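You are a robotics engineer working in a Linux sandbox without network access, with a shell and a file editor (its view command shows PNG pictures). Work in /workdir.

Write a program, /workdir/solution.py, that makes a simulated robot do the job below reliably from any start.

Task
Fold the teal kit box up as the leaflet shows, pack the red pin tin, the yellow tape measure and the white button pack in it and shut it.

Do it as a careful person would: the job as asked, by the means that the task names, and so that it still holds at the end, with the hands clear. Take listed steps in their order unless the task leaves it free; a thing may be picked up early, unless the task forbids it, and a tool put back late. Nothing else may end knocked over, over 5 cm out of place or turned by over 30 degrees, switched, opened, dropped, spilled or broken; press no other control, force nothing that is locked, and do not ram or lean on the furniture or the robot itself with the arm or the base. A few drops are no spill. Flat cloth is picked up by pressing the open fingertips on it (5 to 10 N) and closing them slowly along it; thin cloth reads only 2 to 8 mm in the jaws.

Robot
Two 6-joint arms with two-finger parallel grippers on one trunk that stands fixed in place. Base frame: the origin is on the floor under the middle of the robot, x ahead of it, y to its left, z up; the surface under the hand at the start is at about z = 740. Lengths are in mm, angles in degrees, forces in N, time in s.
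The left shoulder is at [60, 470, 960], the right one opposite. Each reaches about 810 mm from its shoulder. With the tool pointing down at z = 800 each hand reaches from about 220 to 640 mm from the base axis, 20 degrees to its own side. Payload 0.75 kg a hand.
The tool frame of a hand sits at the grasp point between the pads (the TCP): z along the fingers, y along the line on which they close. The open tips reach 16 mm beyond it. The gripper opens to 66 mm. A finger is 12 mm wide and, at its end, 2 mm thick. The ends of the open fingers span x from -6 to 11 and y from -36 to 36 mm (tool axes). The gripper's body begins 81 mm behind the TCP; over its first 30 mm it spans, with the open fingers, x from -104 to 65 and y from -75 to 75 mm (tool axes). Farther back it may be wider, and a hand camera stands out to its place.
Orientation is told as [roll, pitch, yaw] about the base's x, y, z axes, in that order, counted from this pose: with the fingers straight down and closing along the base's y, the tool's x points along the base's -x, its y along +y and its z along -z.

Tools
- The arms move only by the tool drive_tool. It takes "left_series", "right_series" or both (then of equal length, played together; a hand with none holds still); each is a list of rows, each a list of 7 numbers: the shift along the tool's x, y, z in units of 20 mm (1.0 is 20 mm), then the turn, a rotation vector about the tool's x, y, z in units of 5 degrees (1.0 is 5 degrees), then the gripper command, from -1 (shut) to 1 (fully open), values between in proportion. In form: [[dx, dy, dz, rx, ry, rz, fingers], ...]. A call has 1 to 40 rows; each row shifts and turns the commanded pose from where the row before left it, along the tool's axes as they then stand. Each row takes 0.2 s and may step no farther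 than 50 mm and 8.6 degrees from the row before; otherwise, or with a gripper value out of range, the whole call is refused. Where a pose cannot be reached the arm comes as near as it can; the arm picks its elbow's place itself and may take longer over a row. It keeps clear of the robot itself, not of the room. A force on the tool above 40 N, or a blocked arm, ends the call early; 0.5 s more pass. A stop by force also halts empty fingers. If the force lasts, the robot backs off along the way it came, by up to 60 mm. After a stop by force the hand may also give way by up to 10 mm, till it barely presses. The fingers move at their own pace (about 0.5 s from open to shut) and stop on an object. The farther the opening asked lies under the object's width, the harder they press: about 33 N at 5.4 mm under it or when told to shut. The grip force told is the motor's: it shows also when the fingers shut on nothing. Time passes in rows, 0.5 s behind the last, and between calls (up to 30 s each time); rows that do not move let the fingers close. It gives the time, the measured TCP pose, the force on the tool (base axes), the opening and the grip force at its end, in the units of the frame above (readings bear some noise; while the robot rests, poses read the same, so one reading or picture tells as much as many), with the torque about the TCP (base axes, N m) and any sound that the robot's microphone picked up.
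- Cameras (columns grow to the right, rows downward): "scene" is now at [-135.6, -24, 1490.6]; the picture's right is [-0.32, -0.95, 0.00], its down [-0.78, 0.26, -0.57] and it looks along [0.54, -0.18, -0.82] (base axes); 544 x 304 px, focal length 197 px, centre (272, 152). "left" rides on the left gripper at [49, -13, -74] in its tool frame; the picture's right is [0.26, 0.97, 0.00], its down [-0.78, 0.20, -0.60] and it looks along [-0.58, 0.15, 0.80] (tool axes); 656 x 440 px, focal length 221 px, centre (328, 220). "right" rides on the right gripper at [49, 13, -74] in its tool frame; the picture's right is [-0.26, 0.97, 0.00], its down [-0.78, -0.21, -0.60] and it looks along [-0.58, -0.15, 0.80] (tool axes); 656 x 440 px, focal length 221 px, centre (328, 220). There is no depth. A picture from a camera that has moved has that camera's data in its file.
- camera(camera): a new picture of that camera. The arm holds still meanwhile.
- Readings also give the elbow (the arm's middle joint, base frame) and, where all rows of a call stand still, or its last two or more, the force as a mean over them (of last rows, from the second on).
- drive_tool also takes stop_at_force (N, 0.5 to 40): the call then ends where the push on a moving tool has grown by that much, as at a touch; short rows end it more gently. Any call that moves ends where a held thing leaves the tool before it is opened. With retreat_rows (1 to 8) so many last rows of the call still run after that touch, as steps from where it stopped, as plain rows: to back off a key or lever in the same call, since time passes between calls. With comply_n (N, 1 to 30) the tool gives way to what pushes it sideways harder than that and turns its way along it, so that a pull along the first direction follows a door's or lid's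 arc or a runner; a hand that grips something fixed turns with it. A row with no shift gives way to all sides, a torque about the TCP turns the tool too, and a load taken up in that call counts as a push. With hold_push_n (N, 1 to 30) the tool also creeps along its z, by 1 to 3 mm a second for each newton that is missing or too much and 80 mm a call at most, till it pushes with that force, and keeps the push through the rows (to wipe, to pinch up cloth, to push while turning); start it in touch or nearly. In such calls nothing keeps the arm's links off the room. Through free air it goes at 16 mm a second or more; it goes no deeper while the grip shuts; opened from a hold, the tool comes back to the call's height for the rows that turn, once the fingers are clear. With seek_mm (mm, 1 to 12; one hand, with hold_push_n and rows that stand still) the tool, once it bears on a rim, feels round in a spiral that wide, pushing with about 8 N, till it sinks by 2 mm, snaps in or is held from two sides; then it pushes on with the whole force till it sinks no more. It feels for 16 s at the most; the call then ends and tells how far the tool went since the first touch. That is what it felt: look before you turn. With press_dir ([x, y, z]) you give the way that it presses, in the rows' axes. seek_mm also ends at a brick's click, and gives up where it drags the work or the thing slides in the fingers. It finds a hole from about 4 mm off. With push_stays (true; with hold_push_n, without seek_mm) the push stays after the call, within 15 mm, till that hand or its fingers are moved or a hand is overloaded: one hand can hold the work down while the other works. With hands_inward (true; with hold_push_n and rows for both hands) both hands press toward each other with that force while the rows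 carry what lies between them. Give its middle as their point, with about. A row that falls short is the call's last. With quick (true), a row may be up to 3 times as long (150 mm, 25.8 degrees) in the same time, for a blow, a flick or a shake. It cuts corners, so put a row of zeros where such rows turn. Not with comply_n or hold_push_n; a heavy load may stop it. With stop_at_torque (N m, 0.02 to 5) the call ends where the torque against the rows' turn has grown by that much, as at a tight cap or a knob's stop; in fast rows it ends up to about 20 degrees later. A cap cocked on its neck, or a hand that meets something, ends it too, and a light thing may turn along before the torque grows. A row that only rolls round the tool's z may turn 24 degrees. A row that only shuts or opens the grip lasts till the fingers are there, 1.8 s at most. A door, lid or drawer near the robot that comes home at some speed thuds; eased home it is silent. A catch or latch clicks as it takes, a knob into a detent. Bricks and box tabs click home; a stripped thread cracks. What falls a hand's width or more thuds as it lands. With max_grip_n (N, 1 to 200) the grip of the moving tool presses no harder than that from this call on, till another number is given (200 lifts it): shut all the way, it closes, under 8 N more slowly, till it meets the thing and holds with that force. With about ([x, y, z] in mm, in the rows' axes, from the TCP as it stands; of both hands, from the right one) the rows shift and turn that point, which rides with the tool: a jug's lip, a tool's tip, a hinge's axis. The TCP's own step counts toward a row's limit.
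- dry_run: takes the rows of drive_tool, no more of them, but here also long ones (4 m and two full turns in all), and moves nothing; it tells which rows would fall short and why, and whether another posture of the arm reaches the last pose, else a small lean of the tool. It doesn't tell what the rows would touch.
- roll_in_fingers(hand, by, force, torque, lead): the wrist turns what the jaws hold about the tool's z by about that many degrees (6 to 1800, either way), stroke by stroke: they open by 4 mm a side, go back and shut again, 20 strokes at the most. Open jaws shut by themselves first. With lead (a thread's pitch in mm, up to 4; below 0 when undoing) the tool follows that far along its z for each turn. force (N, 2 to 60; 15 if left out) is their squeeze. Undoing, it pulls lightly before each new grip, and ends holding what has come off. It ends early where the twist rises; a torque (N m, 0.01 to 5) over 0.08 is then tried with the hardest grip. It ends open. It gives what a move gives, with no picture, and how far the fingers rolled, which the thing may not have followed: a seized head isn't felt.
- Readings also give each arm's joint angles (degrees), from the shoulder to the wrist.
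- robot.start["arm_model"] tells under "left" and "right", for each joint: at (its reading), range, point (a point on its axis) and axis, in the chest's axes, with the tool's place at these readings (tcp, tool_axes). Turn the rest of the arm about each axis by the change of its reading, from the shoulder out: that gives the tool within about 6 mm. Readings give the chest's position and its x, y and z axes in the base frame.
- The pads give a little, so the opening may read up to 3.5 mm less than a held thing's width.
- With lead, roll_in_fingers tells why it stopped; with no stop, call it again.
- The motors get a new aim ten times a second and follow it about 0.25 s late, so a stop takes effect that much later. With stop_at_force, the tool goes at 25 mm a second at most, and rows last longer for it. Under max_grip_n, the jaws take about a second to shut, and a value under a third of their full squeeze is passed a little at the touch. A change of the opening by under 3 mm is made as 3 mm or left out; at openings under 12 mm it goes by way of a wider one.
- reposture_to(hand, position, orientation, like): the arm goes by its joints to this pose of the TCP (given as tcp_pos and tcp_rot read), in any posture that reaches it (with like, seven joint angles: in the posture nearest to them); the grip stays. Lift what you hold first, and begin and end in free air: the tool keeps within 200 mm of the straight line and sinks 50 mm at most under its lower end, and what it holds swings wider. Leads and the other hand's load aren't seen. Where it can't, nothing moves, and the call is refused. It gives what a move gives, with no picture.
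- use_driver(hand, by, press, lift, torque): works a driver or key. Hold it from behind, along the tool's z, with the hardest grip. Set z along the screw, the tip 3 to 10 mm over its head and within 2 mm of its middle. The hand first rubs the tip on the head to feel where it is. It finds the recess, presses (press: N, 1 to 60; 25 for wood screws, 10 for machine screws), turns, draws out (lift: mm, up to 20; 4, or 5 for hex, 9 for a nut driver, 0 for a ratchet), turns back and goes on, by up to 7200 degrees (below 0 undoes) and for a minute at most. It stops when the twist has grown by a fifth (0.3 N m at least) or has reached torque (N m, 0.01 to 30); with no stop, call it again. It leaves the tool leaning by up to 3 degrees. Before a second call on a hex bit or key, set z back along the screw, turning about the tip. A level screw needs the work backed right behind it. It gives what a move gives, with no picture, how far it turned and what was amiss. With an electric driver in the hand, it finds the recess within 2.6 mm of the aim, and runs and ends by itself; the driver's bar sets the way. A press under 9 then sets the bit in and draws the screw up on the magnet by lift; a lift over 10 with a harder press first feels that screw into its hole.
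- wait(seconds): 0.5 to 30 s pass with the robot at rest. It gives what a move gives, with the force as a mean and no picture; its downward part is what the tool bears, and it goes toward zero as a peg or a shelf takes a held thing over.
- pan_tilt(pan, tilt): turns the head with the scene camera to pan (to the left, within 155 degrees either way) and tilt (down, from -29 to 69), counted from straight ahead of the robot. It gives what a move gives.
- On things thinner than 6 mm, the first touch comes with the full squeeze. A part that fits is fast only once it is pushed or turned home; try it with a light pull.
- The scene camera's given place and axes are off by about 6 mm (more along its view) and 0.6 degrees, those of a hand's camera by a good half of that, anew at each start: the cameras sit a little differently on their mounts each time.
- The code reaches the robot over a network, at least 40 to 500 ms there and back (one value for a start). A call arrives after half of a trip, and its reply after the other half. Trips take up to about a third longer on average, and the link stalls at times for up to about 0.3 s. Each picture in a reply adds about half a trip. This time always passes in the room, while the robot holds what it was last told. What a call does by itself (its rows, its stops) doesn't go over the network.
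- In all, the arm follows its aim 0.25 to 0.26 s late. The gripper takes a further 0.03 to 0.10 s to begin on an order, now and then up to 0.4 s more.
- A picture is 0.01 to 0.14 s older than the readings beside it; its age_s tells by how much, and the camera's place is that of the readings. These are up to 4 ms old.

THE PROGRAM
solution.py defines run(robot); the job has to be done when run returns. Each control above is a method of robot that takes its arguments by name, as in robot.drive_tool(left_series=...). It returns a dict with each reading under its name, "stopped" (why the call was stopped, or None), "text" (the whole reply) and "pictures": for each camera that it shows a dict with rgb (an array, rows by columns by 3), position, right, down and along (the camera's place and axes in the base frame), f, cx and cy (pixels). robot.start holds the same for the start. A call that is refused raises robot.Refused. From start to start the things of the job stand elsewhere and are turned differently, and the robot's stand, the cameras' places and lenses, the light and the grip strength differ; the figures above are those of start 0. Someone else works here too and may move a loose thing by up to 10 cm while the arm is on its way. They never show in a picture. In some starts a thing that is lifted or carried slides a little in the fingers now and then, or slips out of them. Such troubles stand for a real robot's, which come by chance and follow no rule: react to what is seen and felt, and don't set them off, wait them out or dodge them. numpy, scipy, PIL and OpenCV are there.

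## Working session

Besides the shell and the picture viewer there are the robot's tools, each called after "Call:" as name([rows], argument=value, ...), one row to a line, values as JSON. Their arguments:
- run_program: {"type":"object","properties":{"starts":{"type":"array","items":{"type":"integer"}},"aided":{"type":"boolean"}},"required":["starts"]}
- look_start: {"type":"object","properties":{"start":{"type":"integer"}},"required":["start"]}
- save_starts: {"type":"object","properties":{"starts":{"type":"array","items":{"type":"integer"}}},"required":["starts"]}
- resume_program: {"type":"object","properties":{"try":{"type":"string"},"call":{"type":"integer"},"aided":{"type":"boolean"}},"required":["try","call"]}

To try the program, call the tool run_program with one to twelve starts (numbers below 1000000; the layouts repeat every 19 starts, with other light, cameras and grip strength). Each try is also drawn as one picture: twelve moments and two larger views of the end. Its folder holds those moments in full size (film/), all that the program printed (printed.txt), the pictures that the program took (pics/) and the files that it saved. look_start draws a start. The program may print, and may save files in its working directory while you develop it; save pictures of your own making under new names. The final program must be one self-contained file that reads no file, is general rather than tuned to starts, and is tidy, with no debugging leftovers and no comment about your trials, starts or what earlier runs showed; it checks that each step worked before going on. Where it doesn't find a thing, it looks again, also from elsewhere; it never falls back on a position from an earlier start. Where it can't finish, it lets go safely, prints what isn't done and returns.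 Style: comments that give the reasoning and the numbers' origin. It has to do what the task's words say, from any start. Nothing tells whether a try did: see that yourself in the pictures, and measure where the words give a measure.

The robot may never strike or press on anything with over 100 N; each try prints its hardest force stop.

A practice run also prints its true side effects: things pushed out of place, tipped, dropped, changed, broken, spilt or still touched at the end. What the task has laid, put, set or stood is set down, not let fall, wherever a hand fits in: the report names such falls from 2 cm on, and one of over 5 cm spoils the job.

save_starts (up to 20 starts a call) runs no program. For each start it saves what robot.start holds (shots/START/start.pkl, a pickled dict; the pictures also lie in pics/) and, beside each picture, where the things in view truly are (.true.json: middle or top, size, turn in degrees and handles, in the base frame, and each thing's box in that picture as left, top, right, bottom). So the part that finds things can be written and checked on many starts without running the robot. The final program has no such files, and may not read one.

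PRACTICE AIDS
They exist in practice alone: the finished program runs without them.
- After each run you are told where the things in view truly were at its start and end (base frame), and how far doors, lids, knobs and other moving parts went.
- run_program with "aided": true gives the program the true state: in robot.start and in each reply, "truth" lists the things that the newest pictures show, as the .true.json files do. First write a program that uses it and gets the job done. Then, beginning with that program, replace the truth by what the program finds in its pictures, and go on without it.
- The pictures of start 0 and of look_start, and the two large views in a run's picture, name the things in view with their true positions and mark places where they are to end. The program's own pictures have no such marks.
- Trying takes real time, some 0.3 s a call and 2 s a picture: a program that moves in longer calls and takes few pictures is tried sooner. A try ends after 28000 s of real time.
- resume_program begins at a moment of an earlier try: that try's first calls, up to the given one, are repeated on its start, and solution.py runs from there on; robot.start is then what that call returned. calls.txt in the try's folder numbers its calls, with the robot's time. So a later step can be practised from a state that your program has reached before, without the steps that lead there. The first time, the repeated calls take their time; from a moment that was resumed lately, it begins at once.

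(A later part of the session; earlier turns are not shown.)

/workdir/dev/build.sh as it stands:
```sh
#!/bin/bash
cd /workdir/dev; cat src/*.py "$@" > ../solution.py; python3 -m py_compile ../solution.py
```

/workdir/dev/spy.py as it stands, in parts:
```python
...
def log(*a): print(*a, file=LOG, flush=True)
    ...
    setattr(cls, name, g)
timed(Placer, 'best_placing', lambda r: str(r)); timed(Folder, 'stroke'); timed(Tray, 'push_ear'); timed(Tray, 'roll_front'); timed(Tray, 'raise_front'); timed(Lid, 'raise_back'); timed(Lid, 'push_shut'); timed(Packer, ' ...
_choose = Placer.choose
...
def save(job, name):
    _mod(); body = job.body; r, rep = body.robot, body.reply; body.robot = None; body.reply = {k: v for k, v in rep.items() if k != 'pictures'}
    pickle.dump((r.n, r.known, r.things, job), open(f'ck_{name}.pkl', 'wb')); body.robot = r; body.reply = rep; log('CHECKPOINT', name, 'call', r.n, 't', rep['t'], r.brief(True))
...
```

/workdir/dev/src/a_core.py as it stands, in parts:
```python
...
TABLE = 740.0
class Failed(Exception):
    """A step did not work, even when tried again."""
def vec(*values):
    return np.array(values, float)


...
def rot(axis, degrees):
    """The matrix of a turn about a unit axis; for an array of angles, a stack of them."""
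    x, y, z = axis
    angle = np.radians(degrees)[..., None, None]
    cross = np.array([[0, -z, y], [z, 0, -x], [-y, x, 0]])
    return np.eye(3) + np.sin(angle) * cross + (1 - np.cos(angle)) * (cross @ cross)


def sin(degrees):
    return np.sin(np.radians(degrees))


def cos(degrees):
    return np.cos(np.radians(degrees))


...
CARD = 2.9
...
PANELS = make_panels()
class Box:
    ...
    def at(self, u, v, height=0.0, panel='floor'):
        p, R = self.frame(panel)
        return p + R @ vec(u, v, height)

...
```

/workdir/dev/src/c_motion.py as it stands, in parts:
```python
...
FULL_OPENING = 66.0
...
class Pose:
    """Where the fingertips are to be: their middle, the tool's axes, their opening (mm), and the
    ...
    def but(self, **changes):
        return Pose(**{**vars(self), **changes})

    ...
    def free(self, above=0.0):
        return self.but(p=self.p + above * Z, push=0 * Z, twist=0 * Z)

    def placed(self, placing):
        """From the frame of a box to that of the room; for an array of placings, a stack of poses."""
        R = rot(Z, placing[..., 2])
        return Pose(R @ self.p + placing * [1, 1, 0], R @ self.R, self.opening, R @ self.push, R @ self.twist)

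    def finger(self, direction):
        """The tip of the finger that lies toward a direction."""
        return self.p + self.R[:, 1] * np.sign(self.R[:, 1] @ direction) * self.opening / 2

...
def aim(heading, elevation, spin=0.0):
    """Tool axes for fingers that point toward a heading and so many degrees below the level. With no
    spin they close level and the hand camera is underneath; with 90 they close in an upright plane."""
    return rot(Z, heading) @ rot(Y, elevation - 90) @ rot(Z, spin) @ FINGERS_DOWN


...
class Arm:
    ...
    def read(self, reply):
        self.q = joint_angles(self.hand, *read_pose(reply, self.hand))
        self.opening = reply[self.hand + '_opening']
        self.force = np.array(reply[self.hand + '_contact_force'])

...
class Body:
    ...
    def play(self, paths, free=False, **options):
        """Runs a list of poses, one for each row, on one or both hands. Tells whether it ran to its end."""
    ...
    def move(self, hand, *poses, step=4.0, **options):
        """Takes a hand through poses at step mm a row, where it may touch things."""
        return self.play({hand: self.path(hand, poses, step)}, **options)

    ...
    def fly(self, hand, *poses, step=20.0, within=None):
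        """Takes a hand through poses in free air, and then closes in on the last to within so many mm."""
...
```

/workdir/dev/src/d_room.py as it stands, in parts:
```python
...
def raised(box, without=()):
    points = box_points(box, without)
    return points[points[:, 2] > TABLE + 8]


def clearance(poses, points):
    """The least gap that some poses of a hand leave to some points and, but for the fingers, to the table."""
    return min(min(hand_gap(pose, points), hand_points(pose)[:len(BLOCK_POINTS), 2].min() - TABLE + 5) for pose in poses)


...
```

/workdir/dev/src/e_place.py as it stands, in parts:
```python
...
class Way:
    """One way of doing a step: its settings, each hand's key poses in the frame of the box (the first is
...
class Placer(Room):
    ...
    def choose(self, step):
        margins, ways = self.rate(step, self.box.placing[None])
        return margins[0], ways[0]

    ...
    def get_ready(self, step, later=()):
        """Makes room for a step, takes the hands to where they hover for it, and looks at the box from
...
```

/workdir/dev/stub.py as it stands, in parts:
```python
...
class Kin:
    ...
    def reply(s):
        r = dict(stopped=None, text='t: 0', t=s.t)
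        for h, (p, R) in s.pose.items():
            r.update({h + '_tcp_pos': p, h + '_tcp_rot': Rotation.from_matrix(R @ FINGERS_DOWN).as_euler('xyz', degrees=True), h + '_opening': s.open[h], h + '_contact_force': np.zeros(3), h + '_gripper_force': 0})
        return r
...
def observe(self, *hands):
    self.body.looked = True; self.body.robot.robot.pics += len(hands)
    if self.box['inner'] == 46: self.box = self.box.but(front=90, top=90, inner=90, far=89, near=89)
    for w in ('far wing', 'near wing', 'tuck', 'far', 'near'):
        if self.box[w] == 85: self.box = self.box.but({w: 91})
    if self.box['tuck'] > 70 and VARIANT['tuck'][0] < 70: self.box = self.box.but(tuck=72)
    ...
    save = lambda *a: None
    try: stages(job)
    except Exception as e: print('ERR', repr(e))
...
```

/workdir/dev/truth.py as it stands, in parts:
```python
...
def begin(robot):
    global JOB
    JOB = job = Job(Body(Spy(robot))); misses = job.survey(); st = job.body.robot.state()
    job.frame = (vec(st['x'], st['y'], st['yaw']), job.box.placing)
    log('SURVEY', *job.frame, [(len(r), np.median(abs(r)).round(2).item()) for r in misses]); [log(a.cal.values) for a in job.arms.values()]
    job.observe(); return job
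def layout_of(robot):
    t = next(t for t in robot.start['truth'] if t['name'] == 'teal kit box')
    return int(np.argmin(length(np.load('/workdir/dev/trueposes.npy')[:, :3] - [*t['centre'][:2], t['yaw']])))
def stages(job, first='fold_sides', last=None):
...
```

```bash
cd /workdir/dev; cp src/f_stroke.py old/f_stroke_040.py; cp src/g_tray.py old/g_tray_040.py; cp src/h_lid.py old/h_lid_040.py
cat > src/f_stroke.py <<'EOF'


# ---------------------------------------------------------------------------------------------
# Folding a flap with one hand. One fingertip pins the card just inside the crease, the other takes
# the flap's edge, and the hand leans over about the first; so the blank is not pushed about.
# ---------------------------------------------------------------------------------------------
# A crease that was bent to an angle springs back to SET_SHARE of what lay beyond SET_FROM degrees.
SET_SHARE, SET_FROM = 0.6, 14.0
# A crease's spring (N mm for each degree and each mm of its length).
CREASE_STIFFNESS = 0.047
# At a greater lean the rail of the fingers would come down on the card.
MOST_LEAN = 50.0
# Under this angle a flap's rim sticks to the finger that presses on it (friction 0.7); above, it slides.
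STICKING = 33.0
# For each flap: where along its crease it may be taken, the heading of a hand that closes across it, and its span.
GRIPS = {'far': ((0, 55, -55), -90, 51), 'near': ((0, 55, -55), -90, 51), 'top': ((0, 15, -15), 0, 55),
         'far wing': ((-205, -240), -90, 43), 'near wing': ((205, 240), -90, 43), 'tuck': ((0, 40, -40), 0, 44)}


def set_after(bend):
    return SET_SHARE * (bend - SET_FROM)


def crease_moment(name, now, bend):
    """What it takes (N mm) to bend a crease that rests at one angle to another."""
    panel = PANELS[name]
    return CREASE_STIFFNESS * np.ptp(panel.outline @ panel.axis[:2]) * max(bend - max(now, set_after(bend)), 0)


def slope(box, name):
    """The angle at which a flap stands; the top and the inner wall are folded as one flap."""
    return box[name] + box['inner'] * (name == 'top')


class Stroke:
    """One stroke on a flap, at a place along its crease."""

    def __init__(self, box, name, along):
        panel, (_, heading, self.span) = PANELS[name], GRIPS[name]
        self.name, self.set = name, max(slope(box, name), 0.0)
        self.outward, self.axis = box.R @ panel.outward, box.R @ panel.axis
        self.crease = box.at(*(panel.crease + along * panel.axis)[:2], CARD)
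        self.upright = aim(box['yaw'] + heading, 90)
        if self.set < STICKING:
            # The open jaws have to span the inner tip's inset and the flap, with some mm to spare.
            self.inset = min(11, 64 - self.span)
            self.opening = self.inset + self.span
        else:
            # The outer tip has to come down beyond the flap's edge, which is less sure when it is raised.
            beyond = self.span * cos(self.set) + 4 + 4 * sin(self.set)
            self.inset = min(FULL_OPENING - beyond, 42)
            self.opening = min(self.inset + beyond + 1, FULL_OPENING)
        self.lean = np.interp(self.inset, [26, 42], [MOST_LEAN, 42])
        self.hover = self.pose(-3, self.opening, 0).but(opening=FULL_OPENING).free(80)

    def pose(self, lean, opening, press, bend=0.0, drag=0.0):
        """The inner tip presses on the card, and drags it away from the flap with so many N."""
        turn = rot(self.axis, lean)
        half = turn @ self.outward * opening / 2
        # As the flap leans over, the outer tip's push passes ever nearer to the inner tip.
        moment = crease_moment(self.name, self.set, bend) * np.clip(1 + self.inset * cos(bend) / 40, 0, 1)
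        return Pose(self.crease - self.inset * self.outward + half, turn @ self.upright, opening,
                    -press * Z - drag * self.outward, np.cross(half, press * Z) + self.axis * moment)

    def scraping(self, gap, press, drag=0.0):
        """Only the outer tip is down; it presses on the table so many mm from the flap's rim."""
        turn, push = rot(self.axis, -9), -press * Z - drag * self.outward
        half = turn @ self.outward * self.opening / 2
        return Pose(self.crease + (self.span + gap) * self.outward - CARD * Z - half, turn @ self.upright, self.opening,
                    push, np.cross(half, push))

    def opening_for(self, lean, bend):
        """The opening at which the outer finger holds the flap at an angle, by its face or else by its tip."""
        crease = vec(self.inset * cos(lean) - CARD / 2 * sin(lean), -self.inset * sin(lean) - CARD / 2 * cos(lean))
        along = vec(cos(bend - lean), sin(bend - lean))
        root = crease + CARD / 2 * vec(along[1], -along[0])
        edge = root + self.span * along
        tip = root + along * min(self.span, -root[1] / max(along[1], 0.01))
        return max(edge[0] - 0.1 * edge[1], tip[0])

    def holding(self, lean, bend, press, drag=0.0, under=0.0):
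        """The jaws hold the flap at an angle, and are asked for so many mm less than that takes."""
        opening = self.opening_for(lean, bend)
        return self.pose(lean, opening, press, bend, drag).but(opening=opening - under)

    def carried(self, lean):
        """The flap's angle at a lean, while its edge sticks to the finger where it was caught."""
        sine = (self.span * sin(self.set) + self.inset * sin(lean)) / self.span
        return max(self.set, lean + min(np.degrees(np.arcsin(min(sine, 1))), 60))


def strokes_on(name):
    """The step of folding a flap: the strokes that it takes from here on, at any place along the crease."""
    def step(box):
        points = raised(box, [part for part, panel in PANELS.items() if name in (part, panel.parent)])
        for hand in HANDS if name in ('far', 'near', 'top') else ('left',):
            for along in GRIPS[name][0]:
                now, last = Stroke(box, name, along), Stroke(box.but({name: max(box[name], 70)}), name, along)
                poses = [now.hover, now.scraping(5, 4) if now.set < STICKING else now.pose(0, now.opening, 20),
                         now.holding(now.lean, now.carried(now.lean), 16)]
                yield Way((hand, along), {hand: poses + [last.holding(last.lean, 140, 14)] * (name != 'top')},
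                          clearance(poses, points))
    return step


class Folder(Placer):
    def catch_rim(self, hand, stroke):
        """Brings the outer finger against the rim of a flat flap, and the inner tip down on the card. Gives the lean."""
        body, arm, out = self.body, self.arms[hand], stroke.outward
        body.fly(hand, stroke.scraping(5, 0).free(10 + stroke.span * sin(stroke.set)), within=2)
        body.move(hand, stroke.scraping(5, 0), stroke.scraping(5, 4), stroke.scraping(-3, 4, 3), step=3)
        # The loose blank slides along, so once the tip has gone far enough the rim is where the tip is.
        for gap in (-6, -9, -12, None):
            tip = arm.pose.finger(out)
            pushed = stroke.span - (tip - stroke.crease) @ out
            if pushed > 1.5 or gap is None:
                break
            body.move(hand, stroke.scraping(gap, 4, 3))
        stroke.crease = stroke.crease - pushed * out + Z * np.clip(tip[2] - TABLE, -3, 3)
        # The outer tip has to be just off the table, or it would take the load that the inner one needs for its
        # friction; yet it may be no higher than half the card. That is less than a degree, so it is felt for.
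        lean = -3.8
        for _ in range(6):
            body.move(hand, stroke.pose(lean, stroke.opening, 20, drag=VARIANT['drag']), step=5)
            height = arm.pose.finger(out)[2] - tip[2]
            log('    feel', round(lean, 1), round(height, 2), round(pushed, 1), round((arm.pose.finger(out) - tip) @ out, 1))
            if 0.2 < height < 1.3:
                break
            lean += np.clip(0.7 - height, -1.5, 1.0)
        return lean

    def lean_over(self, hand, stroke, lean):
        """The jaws squeeze the rim so hard that friction lifts it as the hand leans. Tells whether it came along."""
        path = [stroke.holding(lean, stroke.set, 20, VARIANT['drag'], VARIANT['under'])] * 4
        path += [stroke.holding(a, stroke.carried(a), 20 - a / 10, VARIANT['drag'] * (1 - a / 70), VARIANT['under'] + 1 + stroke.set / 10)
                 for a in np.linspace(lean + 2, stroke.lean, 10)]
        self.body.play({hand: path[:4]}, max_grip_n=VARIANT['G'])
        self.body.play({hand: path[4:]}, max_grip_n=VARIANT['G'])
        return self.body.reply[hand + '_gripper_force'] > 3

    def lift(self, name, hand, along):
        """Raises a flap from the table in two leans; the second catches its rim higher up on the finger."""
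        body, stroke = self.body, Stroke(self.box, name, along)
        lean, crease = self.catch_rim(hand, stroke), stroke.crease
        for again in (True, False):
            held, reached = self.lean_over(hand, stroke, lean), stroke.carried(stroke.lean)
            wide = [stroke.holding(a, stroke.carried(a), 14).but(opening=FULL_OPENING) for a in (stroke.lean - 6, 25, 2)]
            body.move(hand, *wide, step=20)
            if held:
                stroke.set, lean = max(stroke.set, set_after(reached)), 0
            if not held or not again or stroke.set > STICKING + 5:
                break
        body.move(hand, wide[-1].free(), wide[-1].free(8), step=8)
        body.fly(hand, stroke.hover)
        moved_by = crease - Stroke(self.box, name, along).crease
        self.box = self.box.but({name: stroke.set}).placed(self.box.placing + moved_by * [1, 1, 0])
        self.observe(hand)

    def stroke(self, name, hand, along, bend, squeeze, press):
        """Takes a flap that stands steeply enough to slide on the finger, and bends it far over."""
        body, stroke = self.body, Stroke(self.box, name, along)
        lean, reached, start = stroke.lean, stroke.carried(stroke.lean), stroke.pose(-2, stroke.opening, 0)
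        body.fly(hand, start.free(stroke.span * sin(stroke.set) + 12), within=1.5)
        body.fly(hand, start.free(10), step=10, within=2.5)
        body.move(hand, start, stroke.pose(0, stroke.opening, 16), step=4)
        path = [stroke.holding(a, stroke.carried(a), 16 - a / 25) for a in np.linspace(0, lean, 11)]
        body.move(hand, *path, step=16, max_grip_n=18)
        folding = [stroke.holding(lean, a, np.interp(a, [125, 160], [14, press])) for a in np.arange(bend, min(reached, bend - 1), -6)[::-1]]
        body.play({hand: body.path(hand, folding, 10) + folding[-1:] * 3}, max_grip_n=squeeze)
        wide = np.minimum(stroke.opening_for(lean, reached) + vec(0, 6, 14), FULL_OPENING)
        body.move(hand, stroke.pose(lean, wide[0], 5), stroke.pose(lean - 22, wide[1], 6), stroke.pose(lean - 32, wide[2], 0),
                  stroke.pose(8, stroke.opening, 0).free(8), step=12)
        body.fly(hand, stroke.hover)
        self.box = self.box.but({name: max(stroke.set, min(set_after(bend), 85))})
        self.observe(hand)

    def lift_flap(self, name, later):
        for _ in range(8):
            if slope(self.box, name) >= STICKING:
                return
            self.lift(name, *self.get_ready(strokes_on(name), later))
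        if slope(self.box, name) < STICKING:
            raise Failed(f'the {name} flap does not come off the table')

    def fold(self, name, wanted, enough, bend, squeeze, press, later):
        """Strokes a flap till it rests at the wanted angle; a lesser one is enough once it gains no more."""
        gain = np.inf
        for _ in range(5):
            self.lift_flap(name, later)
            before = self.box[name]
            if before >= wanted or before >= enough and gain < 2.5:
                return
            self.stroke(name, *self.get_ready(strokes_on(name), later), bend, squeeze, press)
            gain = self.box[name] - before
        if self.box[name] < enough:
            raise Failed(f'the {name} flap does not stay folded')
EOF
sed -i "s/timed(Folder, 'stroke');/timed(Folder, 'stroke'); timed(Folder, 'lift');/" spy.py
cat > variant.py <<'EOF'
VARIANT = dict(side=(170, 200, 24), lead=3, pinch=((3, 14), (10, 22), (18, 30)), tries=1, tuck=(88, 84, 165), limit=1250, G=11, drag=5, under=4)
EOF
cat > r.py <<'EOF'
def run(robot):
    n = layout_of(robot)
    VARIANT.update({12: dict(), 2: dict(G=9, drag=6), 7: dict(G=13, drag=6), 16: dict(G=11, drag=3)}[n], limit=215)
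    log('LAYOUT', n, VARIANT)
    job = begin(robot); save(job, 'survey')
    try:
        for name in ('top', 'far', 'tuck', 'far wing', 'near wing', 'near'):
            for _ in range(2):
                if job.choose(strokes_on(name))[0] > -3 and slope(job.box, name) < 20:
                    job.lift(name, *job.get_ready(strokes_on(name), [])); print(name, job.box[name], job.box['inner'])
    except Exception as e: log(traceback.format_exc()); print(repr(e))
EOF
./build.sh spy.py truth.py variant.py r.py; cat > /tmp/t1.py <<'EOF'
import re
s=open('/workdir/dev/stub.py').read()
s=s.replace("try: stages(job)","try: [(job.lift(nm, *job.get_ready(strokes_on(nm), [])), print(nm, job.box[nm], robot.t)) for nm in ('top','far','tuck')]")
exec(s)
EOF
python3 /tmp/t1.py 12 7
```

```text
top 0.0 57.300000000000004
far 0.0 79.80000000000004
tuck 0.0 100.40000000000006
12 foot 532 calls 42 t 100 pics 10 cpu 2 [381.  90.  17.] [[342, 160, 5]]
top 0.0 54.900000000000006
far 0.0 77.40000000000003
tuck 0.0 98.00000000000006
7 foot 471 calls 42 t 98 pics 10 cpu 1 [293.  81.  -5.] [[288, 120, -5]]
```

Call:
run_program(starts=[107,97,102,111], aided=true)

```text
start 107: the program ran to its end; ended at 200 s after 110 calls; force stops 1, the hardest at 42 N; side effects: none; picture: runs/041_start107/film.png
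truly, at the start (base frame, mm): teal kit box middle [381.0, 90.0, 741.0], turned 17.0 degrees; red pin tin middle [402.0, -267.0, 759.0], turned -68.0 degrees; teal kit box inside top [381.0, 91.0, 743.0], turned 17.0 degrees; yellow tape measure middle [487.0, -237.0, 758.0], turned -91.0 degrees; white button pack middle [572.0, -207.0, 759.0], turned -75.0 degrees; teal kit box front wall middle [410.0, -8.0, 741.0], turned to -0.0 degrees (shut 90.0, open 0.0); teal kit box left front ear middle [301.0, -42.0, 741.0], turned to -0.0 degrees (shut 90.0, open 0.0); teal kit box left side middle [271.0, 57.0, 741.0], turned to 0.0 degrees (shut 90.0, open 0.0); teal kit box wall top middle [419.0, -36.0, 741.0], turned to -0.0 degrees (shut 90.0, open 0.0); notions board middle [487.0, -237.0, 744.0], turned -71.0 degrees; teal kit box inner wall middle [427.0, -63.0, 741.0], turned to -0.0 degrees (shut 90.0, open 0.0); teal kit box back wall middle [352.0, 188.0, 741.0], turned to -0.0 degrees (shut 90.0, open 0.0); teal kit box right front ear middle [520.0, 24.0, 741.0], turned to -0.0 degrees (shut 90.0, open 0.0); teal kit box right side middle [491.0, 123.0, 741.0], turned to -0.0 degrees (shut 90.0, open 0.0); teal kit box left back ear middle [242.0, 154.0, 741.0], turned to 0.0 degrees (shut 90.0, open 0.0); teal kit box right back ear middle [461.0, 220.0, 741.0], turned to 0.0 degrees (shut 90.0, open 0.0)
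truly, at the end (base frame, mm): teal kit box middle [367.0, 70.0, 742.0], turned 19.0 degrees; red pin tin middle [402.0, -267.0, 759.0], turned -68.0 degrees; teal kit box inside top [366.0, 71.0, 743.0], turned 19.0 degrees; yellow tape measure middle [487.0, -237.0, 758.0], turned -91.0 degrees; white button pack middle [572.0, -207.0, 759.0], turned -75.0 degrees; teal kit box right lid wing middle [397.0, 295.0, 743.0], turned to 4.8 degrees (shut 90.0, open 0.0); teal kit box right back ear middle [441.0, 204.0, 742.0], turned to 0.0 degrees (shut 90.0, open 0.0); teal kit box lid middle [300.0, 258.0, 741.0], turned to 0.0 degrees (shut 90.0, open 0.0); teal kit box lid flap middle [269.0, 345.0, 742.0], turned to 1.4 degrees (shut 90.0, open 0.0); teal kit box back wall middle [333.0, 166.0, 742.0], turned to -0.0 degrees (shut 90.0, open 0.0); teal kit box right side middle [475.0, 108.0, 742.0], turned to 0.2 degrees (shut 90.0, open 0.0); teal kit box left lid wing middle [201.0, 226.0, 742.0], turned to 0.0 degrees (shut 90.0, open 0.0); teal kit box left back ear middle [225.0, 127.0, 742.0], turned to 0.0 degrees (shut 90.0, open 0.0); teal kit box left side middle [259.0, 31.0, 742.0], turned to 0.0 degrees (shut 90.0, open 0.0); notions board middle [487.0, -237.0, 744.0], turned -71.0 degrees; teal kit box right front ear middle [509.0, 11.0, 742.0], turned to 0.0 degrees (shut 90.0, open 0.0)
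truly, parts that move: teal kit box front wall turns from 90 (shut) to 0 (open) degrees: -0 at the start, -0 to 0.1 on the way, 0 at the end; teal kit box left front ear turns from 90 (shut) to 0 (open) degrees: -0 at the start, -0 to -0 on the way, 0 at the end; teal kit box left side turns from 90 (shut) to 0 (open) degrees: 0 at the start, 0 to 0 on the way, 0 at the end; teal kit box wall top turns from 90 (shut) to 0 (open) degrees: -0 at the start, -0 to -0 on the way, 0 at the end; teal kit box inner wall turns from 90 (shut) to 0 (open) degrees: -0 at the start, -0 to -0 on the way, 0 at the end; teal kit box back wall turns from 90 (shut) to 0 (open) degrees: -0 at the start, -0 to -0 on the way, -0 at the end; teal kit box right front ear turns from 90 (shut) to 0 (open) degrees: -0 at the start, -0 to -0 on the way, 0 at the end; teal kit box right side turns from 90 (shut) to 0 (open) degrees: -0 at the start, -0 to 1.6 on the way, 0.2 at the end
far 0.0 0.0
far 0.1 0.0
tuck 1.4 0.0
tuck 1.4 0.0
far wing 0.7 0.0
far wing 4.8 0.0

start 97: the program ran to its end; ended at 206 s after 120 calls; force stops 0; side effects: none; picture: runs/041_start97/film.png
truly, at the start (base frame, mm): teal kit box middle [453.0, 83.0, 741.0], turned 5.0 degrees; red pin tin middle [450.0, -206.0, 759.0], turned -103.0 degrees; teal kit box inside top [453.0, 85.0, 743.0], turned 5.0 degrees; yellow tape measure middle [537.0, -230.0, 758.0], turned -126.0 degrees; white button pack middle [624.0, -255.0, 759.0], turned -110.0 degrees; teal kit box left side middle [339.0, 73.0, 741.0], turned to 0.0 degrees (shut 90.0, open 0.0); teal kit box left front ear middle [348.0, -29.0, 741.0], turned to -0.0 degrees (shut 90.0, open 0.0); teal kit box left back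 ear middle [330.0, 174.0, 741.0], turned to 0.0 degrees (shut 90.0, open 0.0); teal kit box front wall middle [462.0, -19.0, 741.0], turned to -0.0 degrees (shut 90.0, open 0.0); teal kit box wall top middle [464.0, -47.0, 741.0], turned to -0.0 degrees (shut 90.0, open 0.0); notions board middle [537.0, -230.0, 744.0], turned -106.0 degrees; teal kit box back wall middle [444.0, 185.0, 741.0], turned to -0.0 degrees (shut 90.0, open 0.0); teal kit box inner wall middle [467.0, -76.0, 741.0], turned to -0.0 degrees (shut 90.0, open 0.0); teal kit box left lid wing middle [332.0, 276.0, 741.0], turned to 0.0 degrees (shut 90.0, open 0.0); teal kit box lid middle [435.0, 282.0, 741.0], turned to 0.0 degrees (shut 90.0, open 0.0); teal kit box right side middle [567.0, 93.0, 741.0], turned to 0.0 degrees (shut 90.0, open 0.0)
truly, at the end (base frame, mm): teal kit box middle [459.0, 54.0, 742.0], turned 6.0 degrees; red pin tin middle [450.0, -206.0, 759.0], turned -103.0 degrees; teal kit box inside top [459.0, 56.0, 743.0], turned 6.0 degrees; yellow tape measure middle [537.0, -230.0, 758.0], turned -126.0 degrees; white button pack middle [624.0, -255.0, 759.0], turned -110.0 degrees; teal kit box left lid wing middle [336.0, 245.0, 751.0], turned to 29.0 degrees (shut 90.0, open 0.0); teal kit box left back ear middle [334.0, 143.0, 742.0], turned to 0.0 degrees (shut 90.0, open 0.0); teal kit box lid middle [438.0, 252.0, 741.0], turned to 0.0 degrees (shut 90.0, open 0.0); teal kit box lid flap middle [429.0, 335.0, 759.0], turned to 57.2 degrees (shut 90.0, open 0.0); teal kit box back wall middle [448.0, 156.0, 742.0], turned to -0.0 degrees (shut 90.0, open 0.0); teal kit box left side middle [345.0, 42.0, 742.0], turned to 0.1 degrees (shut 90.0, open 0.0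); teal kit box right lid wing middle [540.0, 267.0, 745.0], turned to 10.4 degrees (shut 90.0, open 0.0); teal kit box right back ear middle [562.0, 168.0, 742.0], turned to -0.0 degrees (shut 90.0, open 0.0); teal kit box left front ear middle [356.0, -60.0, 742.0], turned to 0.0 degrees (shut 90.0, open 0.0); teal kit box right side middle [573.0, 67.0, 742.0], turned to 0.0 degrees (shut 90.0, open 0.0); teal kit box front wall middle [470.0, -47.0, 742.0], turned to 0.0 degrees (shut 90.0, open 0.0)
truly, parts that move: teal kit box left side turns from 90 (shut) to 0 (open) degrees: 0 at the start, 0 to 0.1 on the way, 0.1 at the end; teal kit box left front ear turns from 90 (shut) to 0 (open) degrees: -0 at the start, -0 to -0 on the way, 0 at the end; teal kit box left back ear turns from 90 (shut) to 0 (open) degrees: 0 at the start, 0 to 0 on the way, 0 at the end; teal kit box front wall turns from 90 (shut) to 0 (open) degrees: -0 at the start, -0 to -0 on the way, 0 at the end; teal kit box wall top turns from 90 (shut) to 0 (open) degrees: -0 at the start, -0 to -0 on the way, -0 at the end; teal kit box back wall turns from 90 (shut) to 0 (open) degrees: -0 at the start, -0.1 to -0 on the way, -0 at the end; teal kit box inner wall turns from 90 (shut) to 0 (open) degrees: -0 at the start, -0 to -0 on the way, -0 at the end; teal kit box left lid wing turns from 90 (shut) to 0 (open) degrees: 0 at the start, 0 to 29 on the way, 29 at the end
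tuck 11.7 0.0
tuck 57.3 -0.0
far wing 3.4 -0.0
far wing 10.4 -0.0
near wing 2.9 -0.0
near wing 29.0 -0.0

start 102: the program ran to its end; ended at 178 s after 88 calls; force stops 0; side effects: none; picture: runs/041_start102/film.png
truly, at the start (base frame, mm): teal kit box middle [293.0, 81.0, 741.0], turned -5.0 degrees; red pin tin middle [333.0, -176.0, 759.0], turned -122.0 degrees; teal kit box inside top [293.0, 83.0, 743.0], turned -5.0 degrees; yellow tape measure middle [406.0, -228.0, 758.0], turned -145.0 degrees; white button pack middle [480.0, -280.0, 759.0], turned -129.0 degrees; notions board middle [406.0, -228.0, 744.0], turned -125.0 degrees; teal kit box right side middle [407.0, 72.0, 741.0], turned to 0.0 degrees (shut 90.0, open 0.0); teal kit box right front ear middle [399.0, -31.0, 741.0], turned to -0.0 degrees (shut 90.0, open 0.0); teal kit box front wall middle [284.0, -21.0, 741.0], turned to -0.0 degrees (shut 90.0, open 0.0); teal kit box wall top middle [282.0, -49.0, 741.0], turned to -0.0 degrees (shut 90.0, open 0.0); box leaflet middle [567.0, 159.0, 873.0], turned -87.0 degrees; teal kit box right back ear middle [416.0, 173.0, 741.0], turned to 0.0 degrees (shut 90.0, open 0.0); teal kit box inner wall middle [280.0, -78.0, 741.0], turned to -0.0 degrees (shut 90.0, open 0.0); teal kit box back wall middle [302.0, 183.0, 741.0], turned to -0.0 degrees (shut 90.0, open 0.0); teal kit box right lid wing middle [414.0, 274.0, 741.0], turned to 0.0 degrees (shut 90.0, open 0.0); teal kit box lid middle [310.0, 280.0, 741.0], turned to 0.0 degrees (shut 90.0, open 0.0)
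truly, at the end (base frame, mm): teal kit box middle [270.0, 64.0, 742.0], turned -1.0 degrees; red pin tin middle [330.0, -189.0, 759.0], turned -119.0 degrees; teal kit box inside top [270.0, 66.0, 743.0], turned -1.0 degrees; yellow tape measure middle [406.0, -237.0, 758.0], turned -142.0 degrees; white button pack middle [482.0, -285.0, 759.0], turned -126.0 degrees; teal kit box lid flap middle [277.0, 355.0, 742.0], turned to 1.5 degrees (shut 90.0, open 0.0); teal kit box lid middle [275.0, 263.0, 741.0], turned to 0.0 degrees (shut 90.0, open 0.0); teal kit box right lid wing middle [379.0, 264.0, 742.0], turned to 0.1 degrees (shut 90.0, open 0.0); teal kit box left lid wing middle [171.0, 269.0, 742.0], turned to 0.1 degrees (shut 90.0, open 0.0); teal kit box back wall middle [272.0, 166.0, 742.0], turned to -0.0 degrees (shut 90.0, open 0.0); teal kit box right back ear middle [384.0, 163.0, 753.0], turned to 0.0 degrees (shut 90.0, open 0.0); teal kit box left back ear middle [158.0, 168.0, 742.0], turned to 0.2 degrees (shut 90.0, open 0.0); notions board middle [406.0, -238.0, 744.0], turned -122.0 degrees; teal kit box right side middle [382.0, 61.0, 753.0], turned to 25.9 degrees (shut 90.0, open 0.0); teal kit box left side middle [155.0, 67.0, 742.0], turned to 0.0 degrees (shut 90.0, open 0.0); box leaflet middle [567.0, 159.0, 873.0], turned -87.0 degrees
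truly, parts that move: teal kit box right side turns from 90 (shut) to 0 (open) degrees: 0 at the start, 0 to 54.9 on the way, 25.9 at the end; teal kit box right front ear turns from 90 (shut) to 0 (open) degrees: -0 at the start, -0 to -0 on the way, 0 at the end; teal kit box front wall turns from 90 (shut) to 0 (open) degrees: -0 at the start, -0 to 0.1 on the way, 0.1 at the end; teal kit box wall top turns from 90 (shut) to 0 (open) degrees: -0 at the start, -0 to -0 on the way, -0 at the end; teal kit box right back ear turns from 90 (shut) to 0 (open) degrees: 0 at the start, 0 to 0 on the way, 0 at the end; teal kit box inner wall turns from 90 (shut) to 0 (open) degrees: -0 at the start, -0 to -0 on the way, -0 at the end; teal kit box back wall turns from 90 (shut) to 0 (open) degrees: -0 at the start, -0 to 0.2 on the way, -0 at the end; teal kit box right lid wing turns from 90 (shut) to 0 (open) degrees: 0 at the start, 0 to 0.1 on the way, 0.1 at the end
far 9.5 -0.0
far 25.9 -0.0
tuck 0.1 -0.0
tuck 1.5 -0.0

start 111: the program ran to its end; ended at 189 s after 94 calls; force stops 5, the hardest at 44 N; side effects: none; picture: runs/041_start111/film.png
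truly, at the start (base frame, mm): teal kit box middle [385.0, 117.0, 741.0], turned -4.0 degrees; red pin tin middle [295.0, -157.0, 759.0], turned -118.0 degrees; teal kit box inside top [385.0, 119.0, 743.0], turned -4.0 degrees; yellow tape measure middle [372.0, -203.0, 758.0], turned -141.0 degrees; white button pack middle [450.0, -249.0, 759.0], turned -125.0 degrees; notions board middle [372.0, -203.0, 744.0], turned -121.0 degrees; teal kit box left side middle [270.0, 126.0, 741.0], turned to 0.0 degrees (shut 90.0, open 0.0); teal kit box front wall middle [377.0, 15.0, 741.0], turned to -0.0 degrees (shut 90.0, open 0.0); teal kit box left front ear middle [263.0, 24.0, 741.0], turned to -0.0 degrees (shut 90.0, open 0.0); teal kit box wall top middle [375.0, -14.0, 741.0], turned to -0.0 degrees (shut 90.0, open 0.0); teal kit box back wall middle [392.0, 219.0, 741.0], turned to -0.0 degrees (shut 90.0, open 0.0); teal kit box left back ear middle [278.0, 227.0, 741.0], turned to 0.0 degrees (shut 90.0, open 0.0); teal kit box inner wall middle [373.0, -42.0, 741.0], turned to -0.0 degrees (shut 90.0, open 0.0); teal kit box right side middle [499.0, 109.0, 741.0], turned to 0.0 degrees (shut 90.0, open 0.0); teal kit box right front ear middle [491.0, 6.0, 741.0], turned to -0.0 degrees (shut 90.0, open 0.0); box leaflet middle [629.0, 148.0, 873.0], turned -92.0 degrees
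truly, at the end (base frame, mm): teal kit box middle [387.0, 113.0, 742.0], turned -5.0 degrees; red pin tin middle [295.0, -157.0, 759.0], turned -118.0 degrees; teal kit box inside top [387.0, 114.0, 743.0], turned -5.0 degrees; yellow tape measure middle [372.0, -203.0, 758.0], turned -141.0 degrees; white button pack middle [450.0, -249.0, 759.0], turned -125.0 degrees; teal kit box left lid wing middle [302.0, 324.0, 742.0], turned to 0.4 degrees (shut 90.0, open 0.0); teal kit box left back ear middle [282.0, 225.0, 742.0], turned to 0.0 degrees (shut 90.0, open 0.0); teal kit box lid middle [405.0, 311.0, 741.0], turned to 0.0 degrees (shut 90.0, open 0.0); teal kit box lid flap middle [414.0, 403.0, 742.0], turned to 0.1 degrees (shut 90.0, open 0.0); teal kit box back wall middle [396.0, 215.0, 742.0], turned to -0.0 degrees (shut 90.0, open 0.0); teal kit box left side middle [272.0, 123.0, 742.0], turned to 0.0 degrees (shut 90.0, open 0.0); teal kit box right lid wing middle [509.0, 305.0, 742.0], turned to 0.0 degrees (shut 90.0, open 0.0); teal kit box right back ear middle [510.0, 203.0, 742.0], turned to -0.0 degrees (shut 90.0, open 0.0); notions board middle [372.0, -203.0, 744.0], turned -121.0 degrees; teal kit box right side middle [501.0, 102.0, 742.0], turned to 0.0 degrees (shut 90.0, open 0.0); teal kit box left front ear middle [263.0, 21.0, 742.0], turned to 0.0 degrees (shut 90.0, open 0.0)
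truly, parts that move: teal kit box left side turns from 90 (shut) to 0 (open) degrees: 0 at the start, 0 to 0 on the way, 0 at the end; teal kit box front wall turns from 90 (shut) to 0 (open) degrees: -0 at the start, -0 to -0 on the way, -0 at the end; teal kit box left front ear turns from 90 (shut) to 0 (open) degrees: -0 at the start, -0 to -0 on the way, 0 at the end; teal kit box wall top turns from 90 (shut) to 0 (open) degrees: -0 at the start, -0 to -0 on the way, -0 at the end; teal kit box back wall turns from 90 (shut) to 0 (open) degrees: -0 at the start, -0.1 to -0 on the way, -0 at the end; teal kit box left back ear turns from 90 (shut) to 0 (open) degrees: 0 at the start, 0 to 0 on the way, 0 at the end; teal kit box inner wall turns from 90 (shut) to 0 (open) degrees: -0 at the start, -0 to -0 on the way, -0 at the end; teal kit box right side turns from 90 (shut) to 0 (open) degrees: 0 at the start, 0 to 0 on the way, 0 at the end
tuck 0.1 -0.0
tuck 0.1 -0.0
near wing 0.2 -0.0
near wing 0.4 -0.0
```

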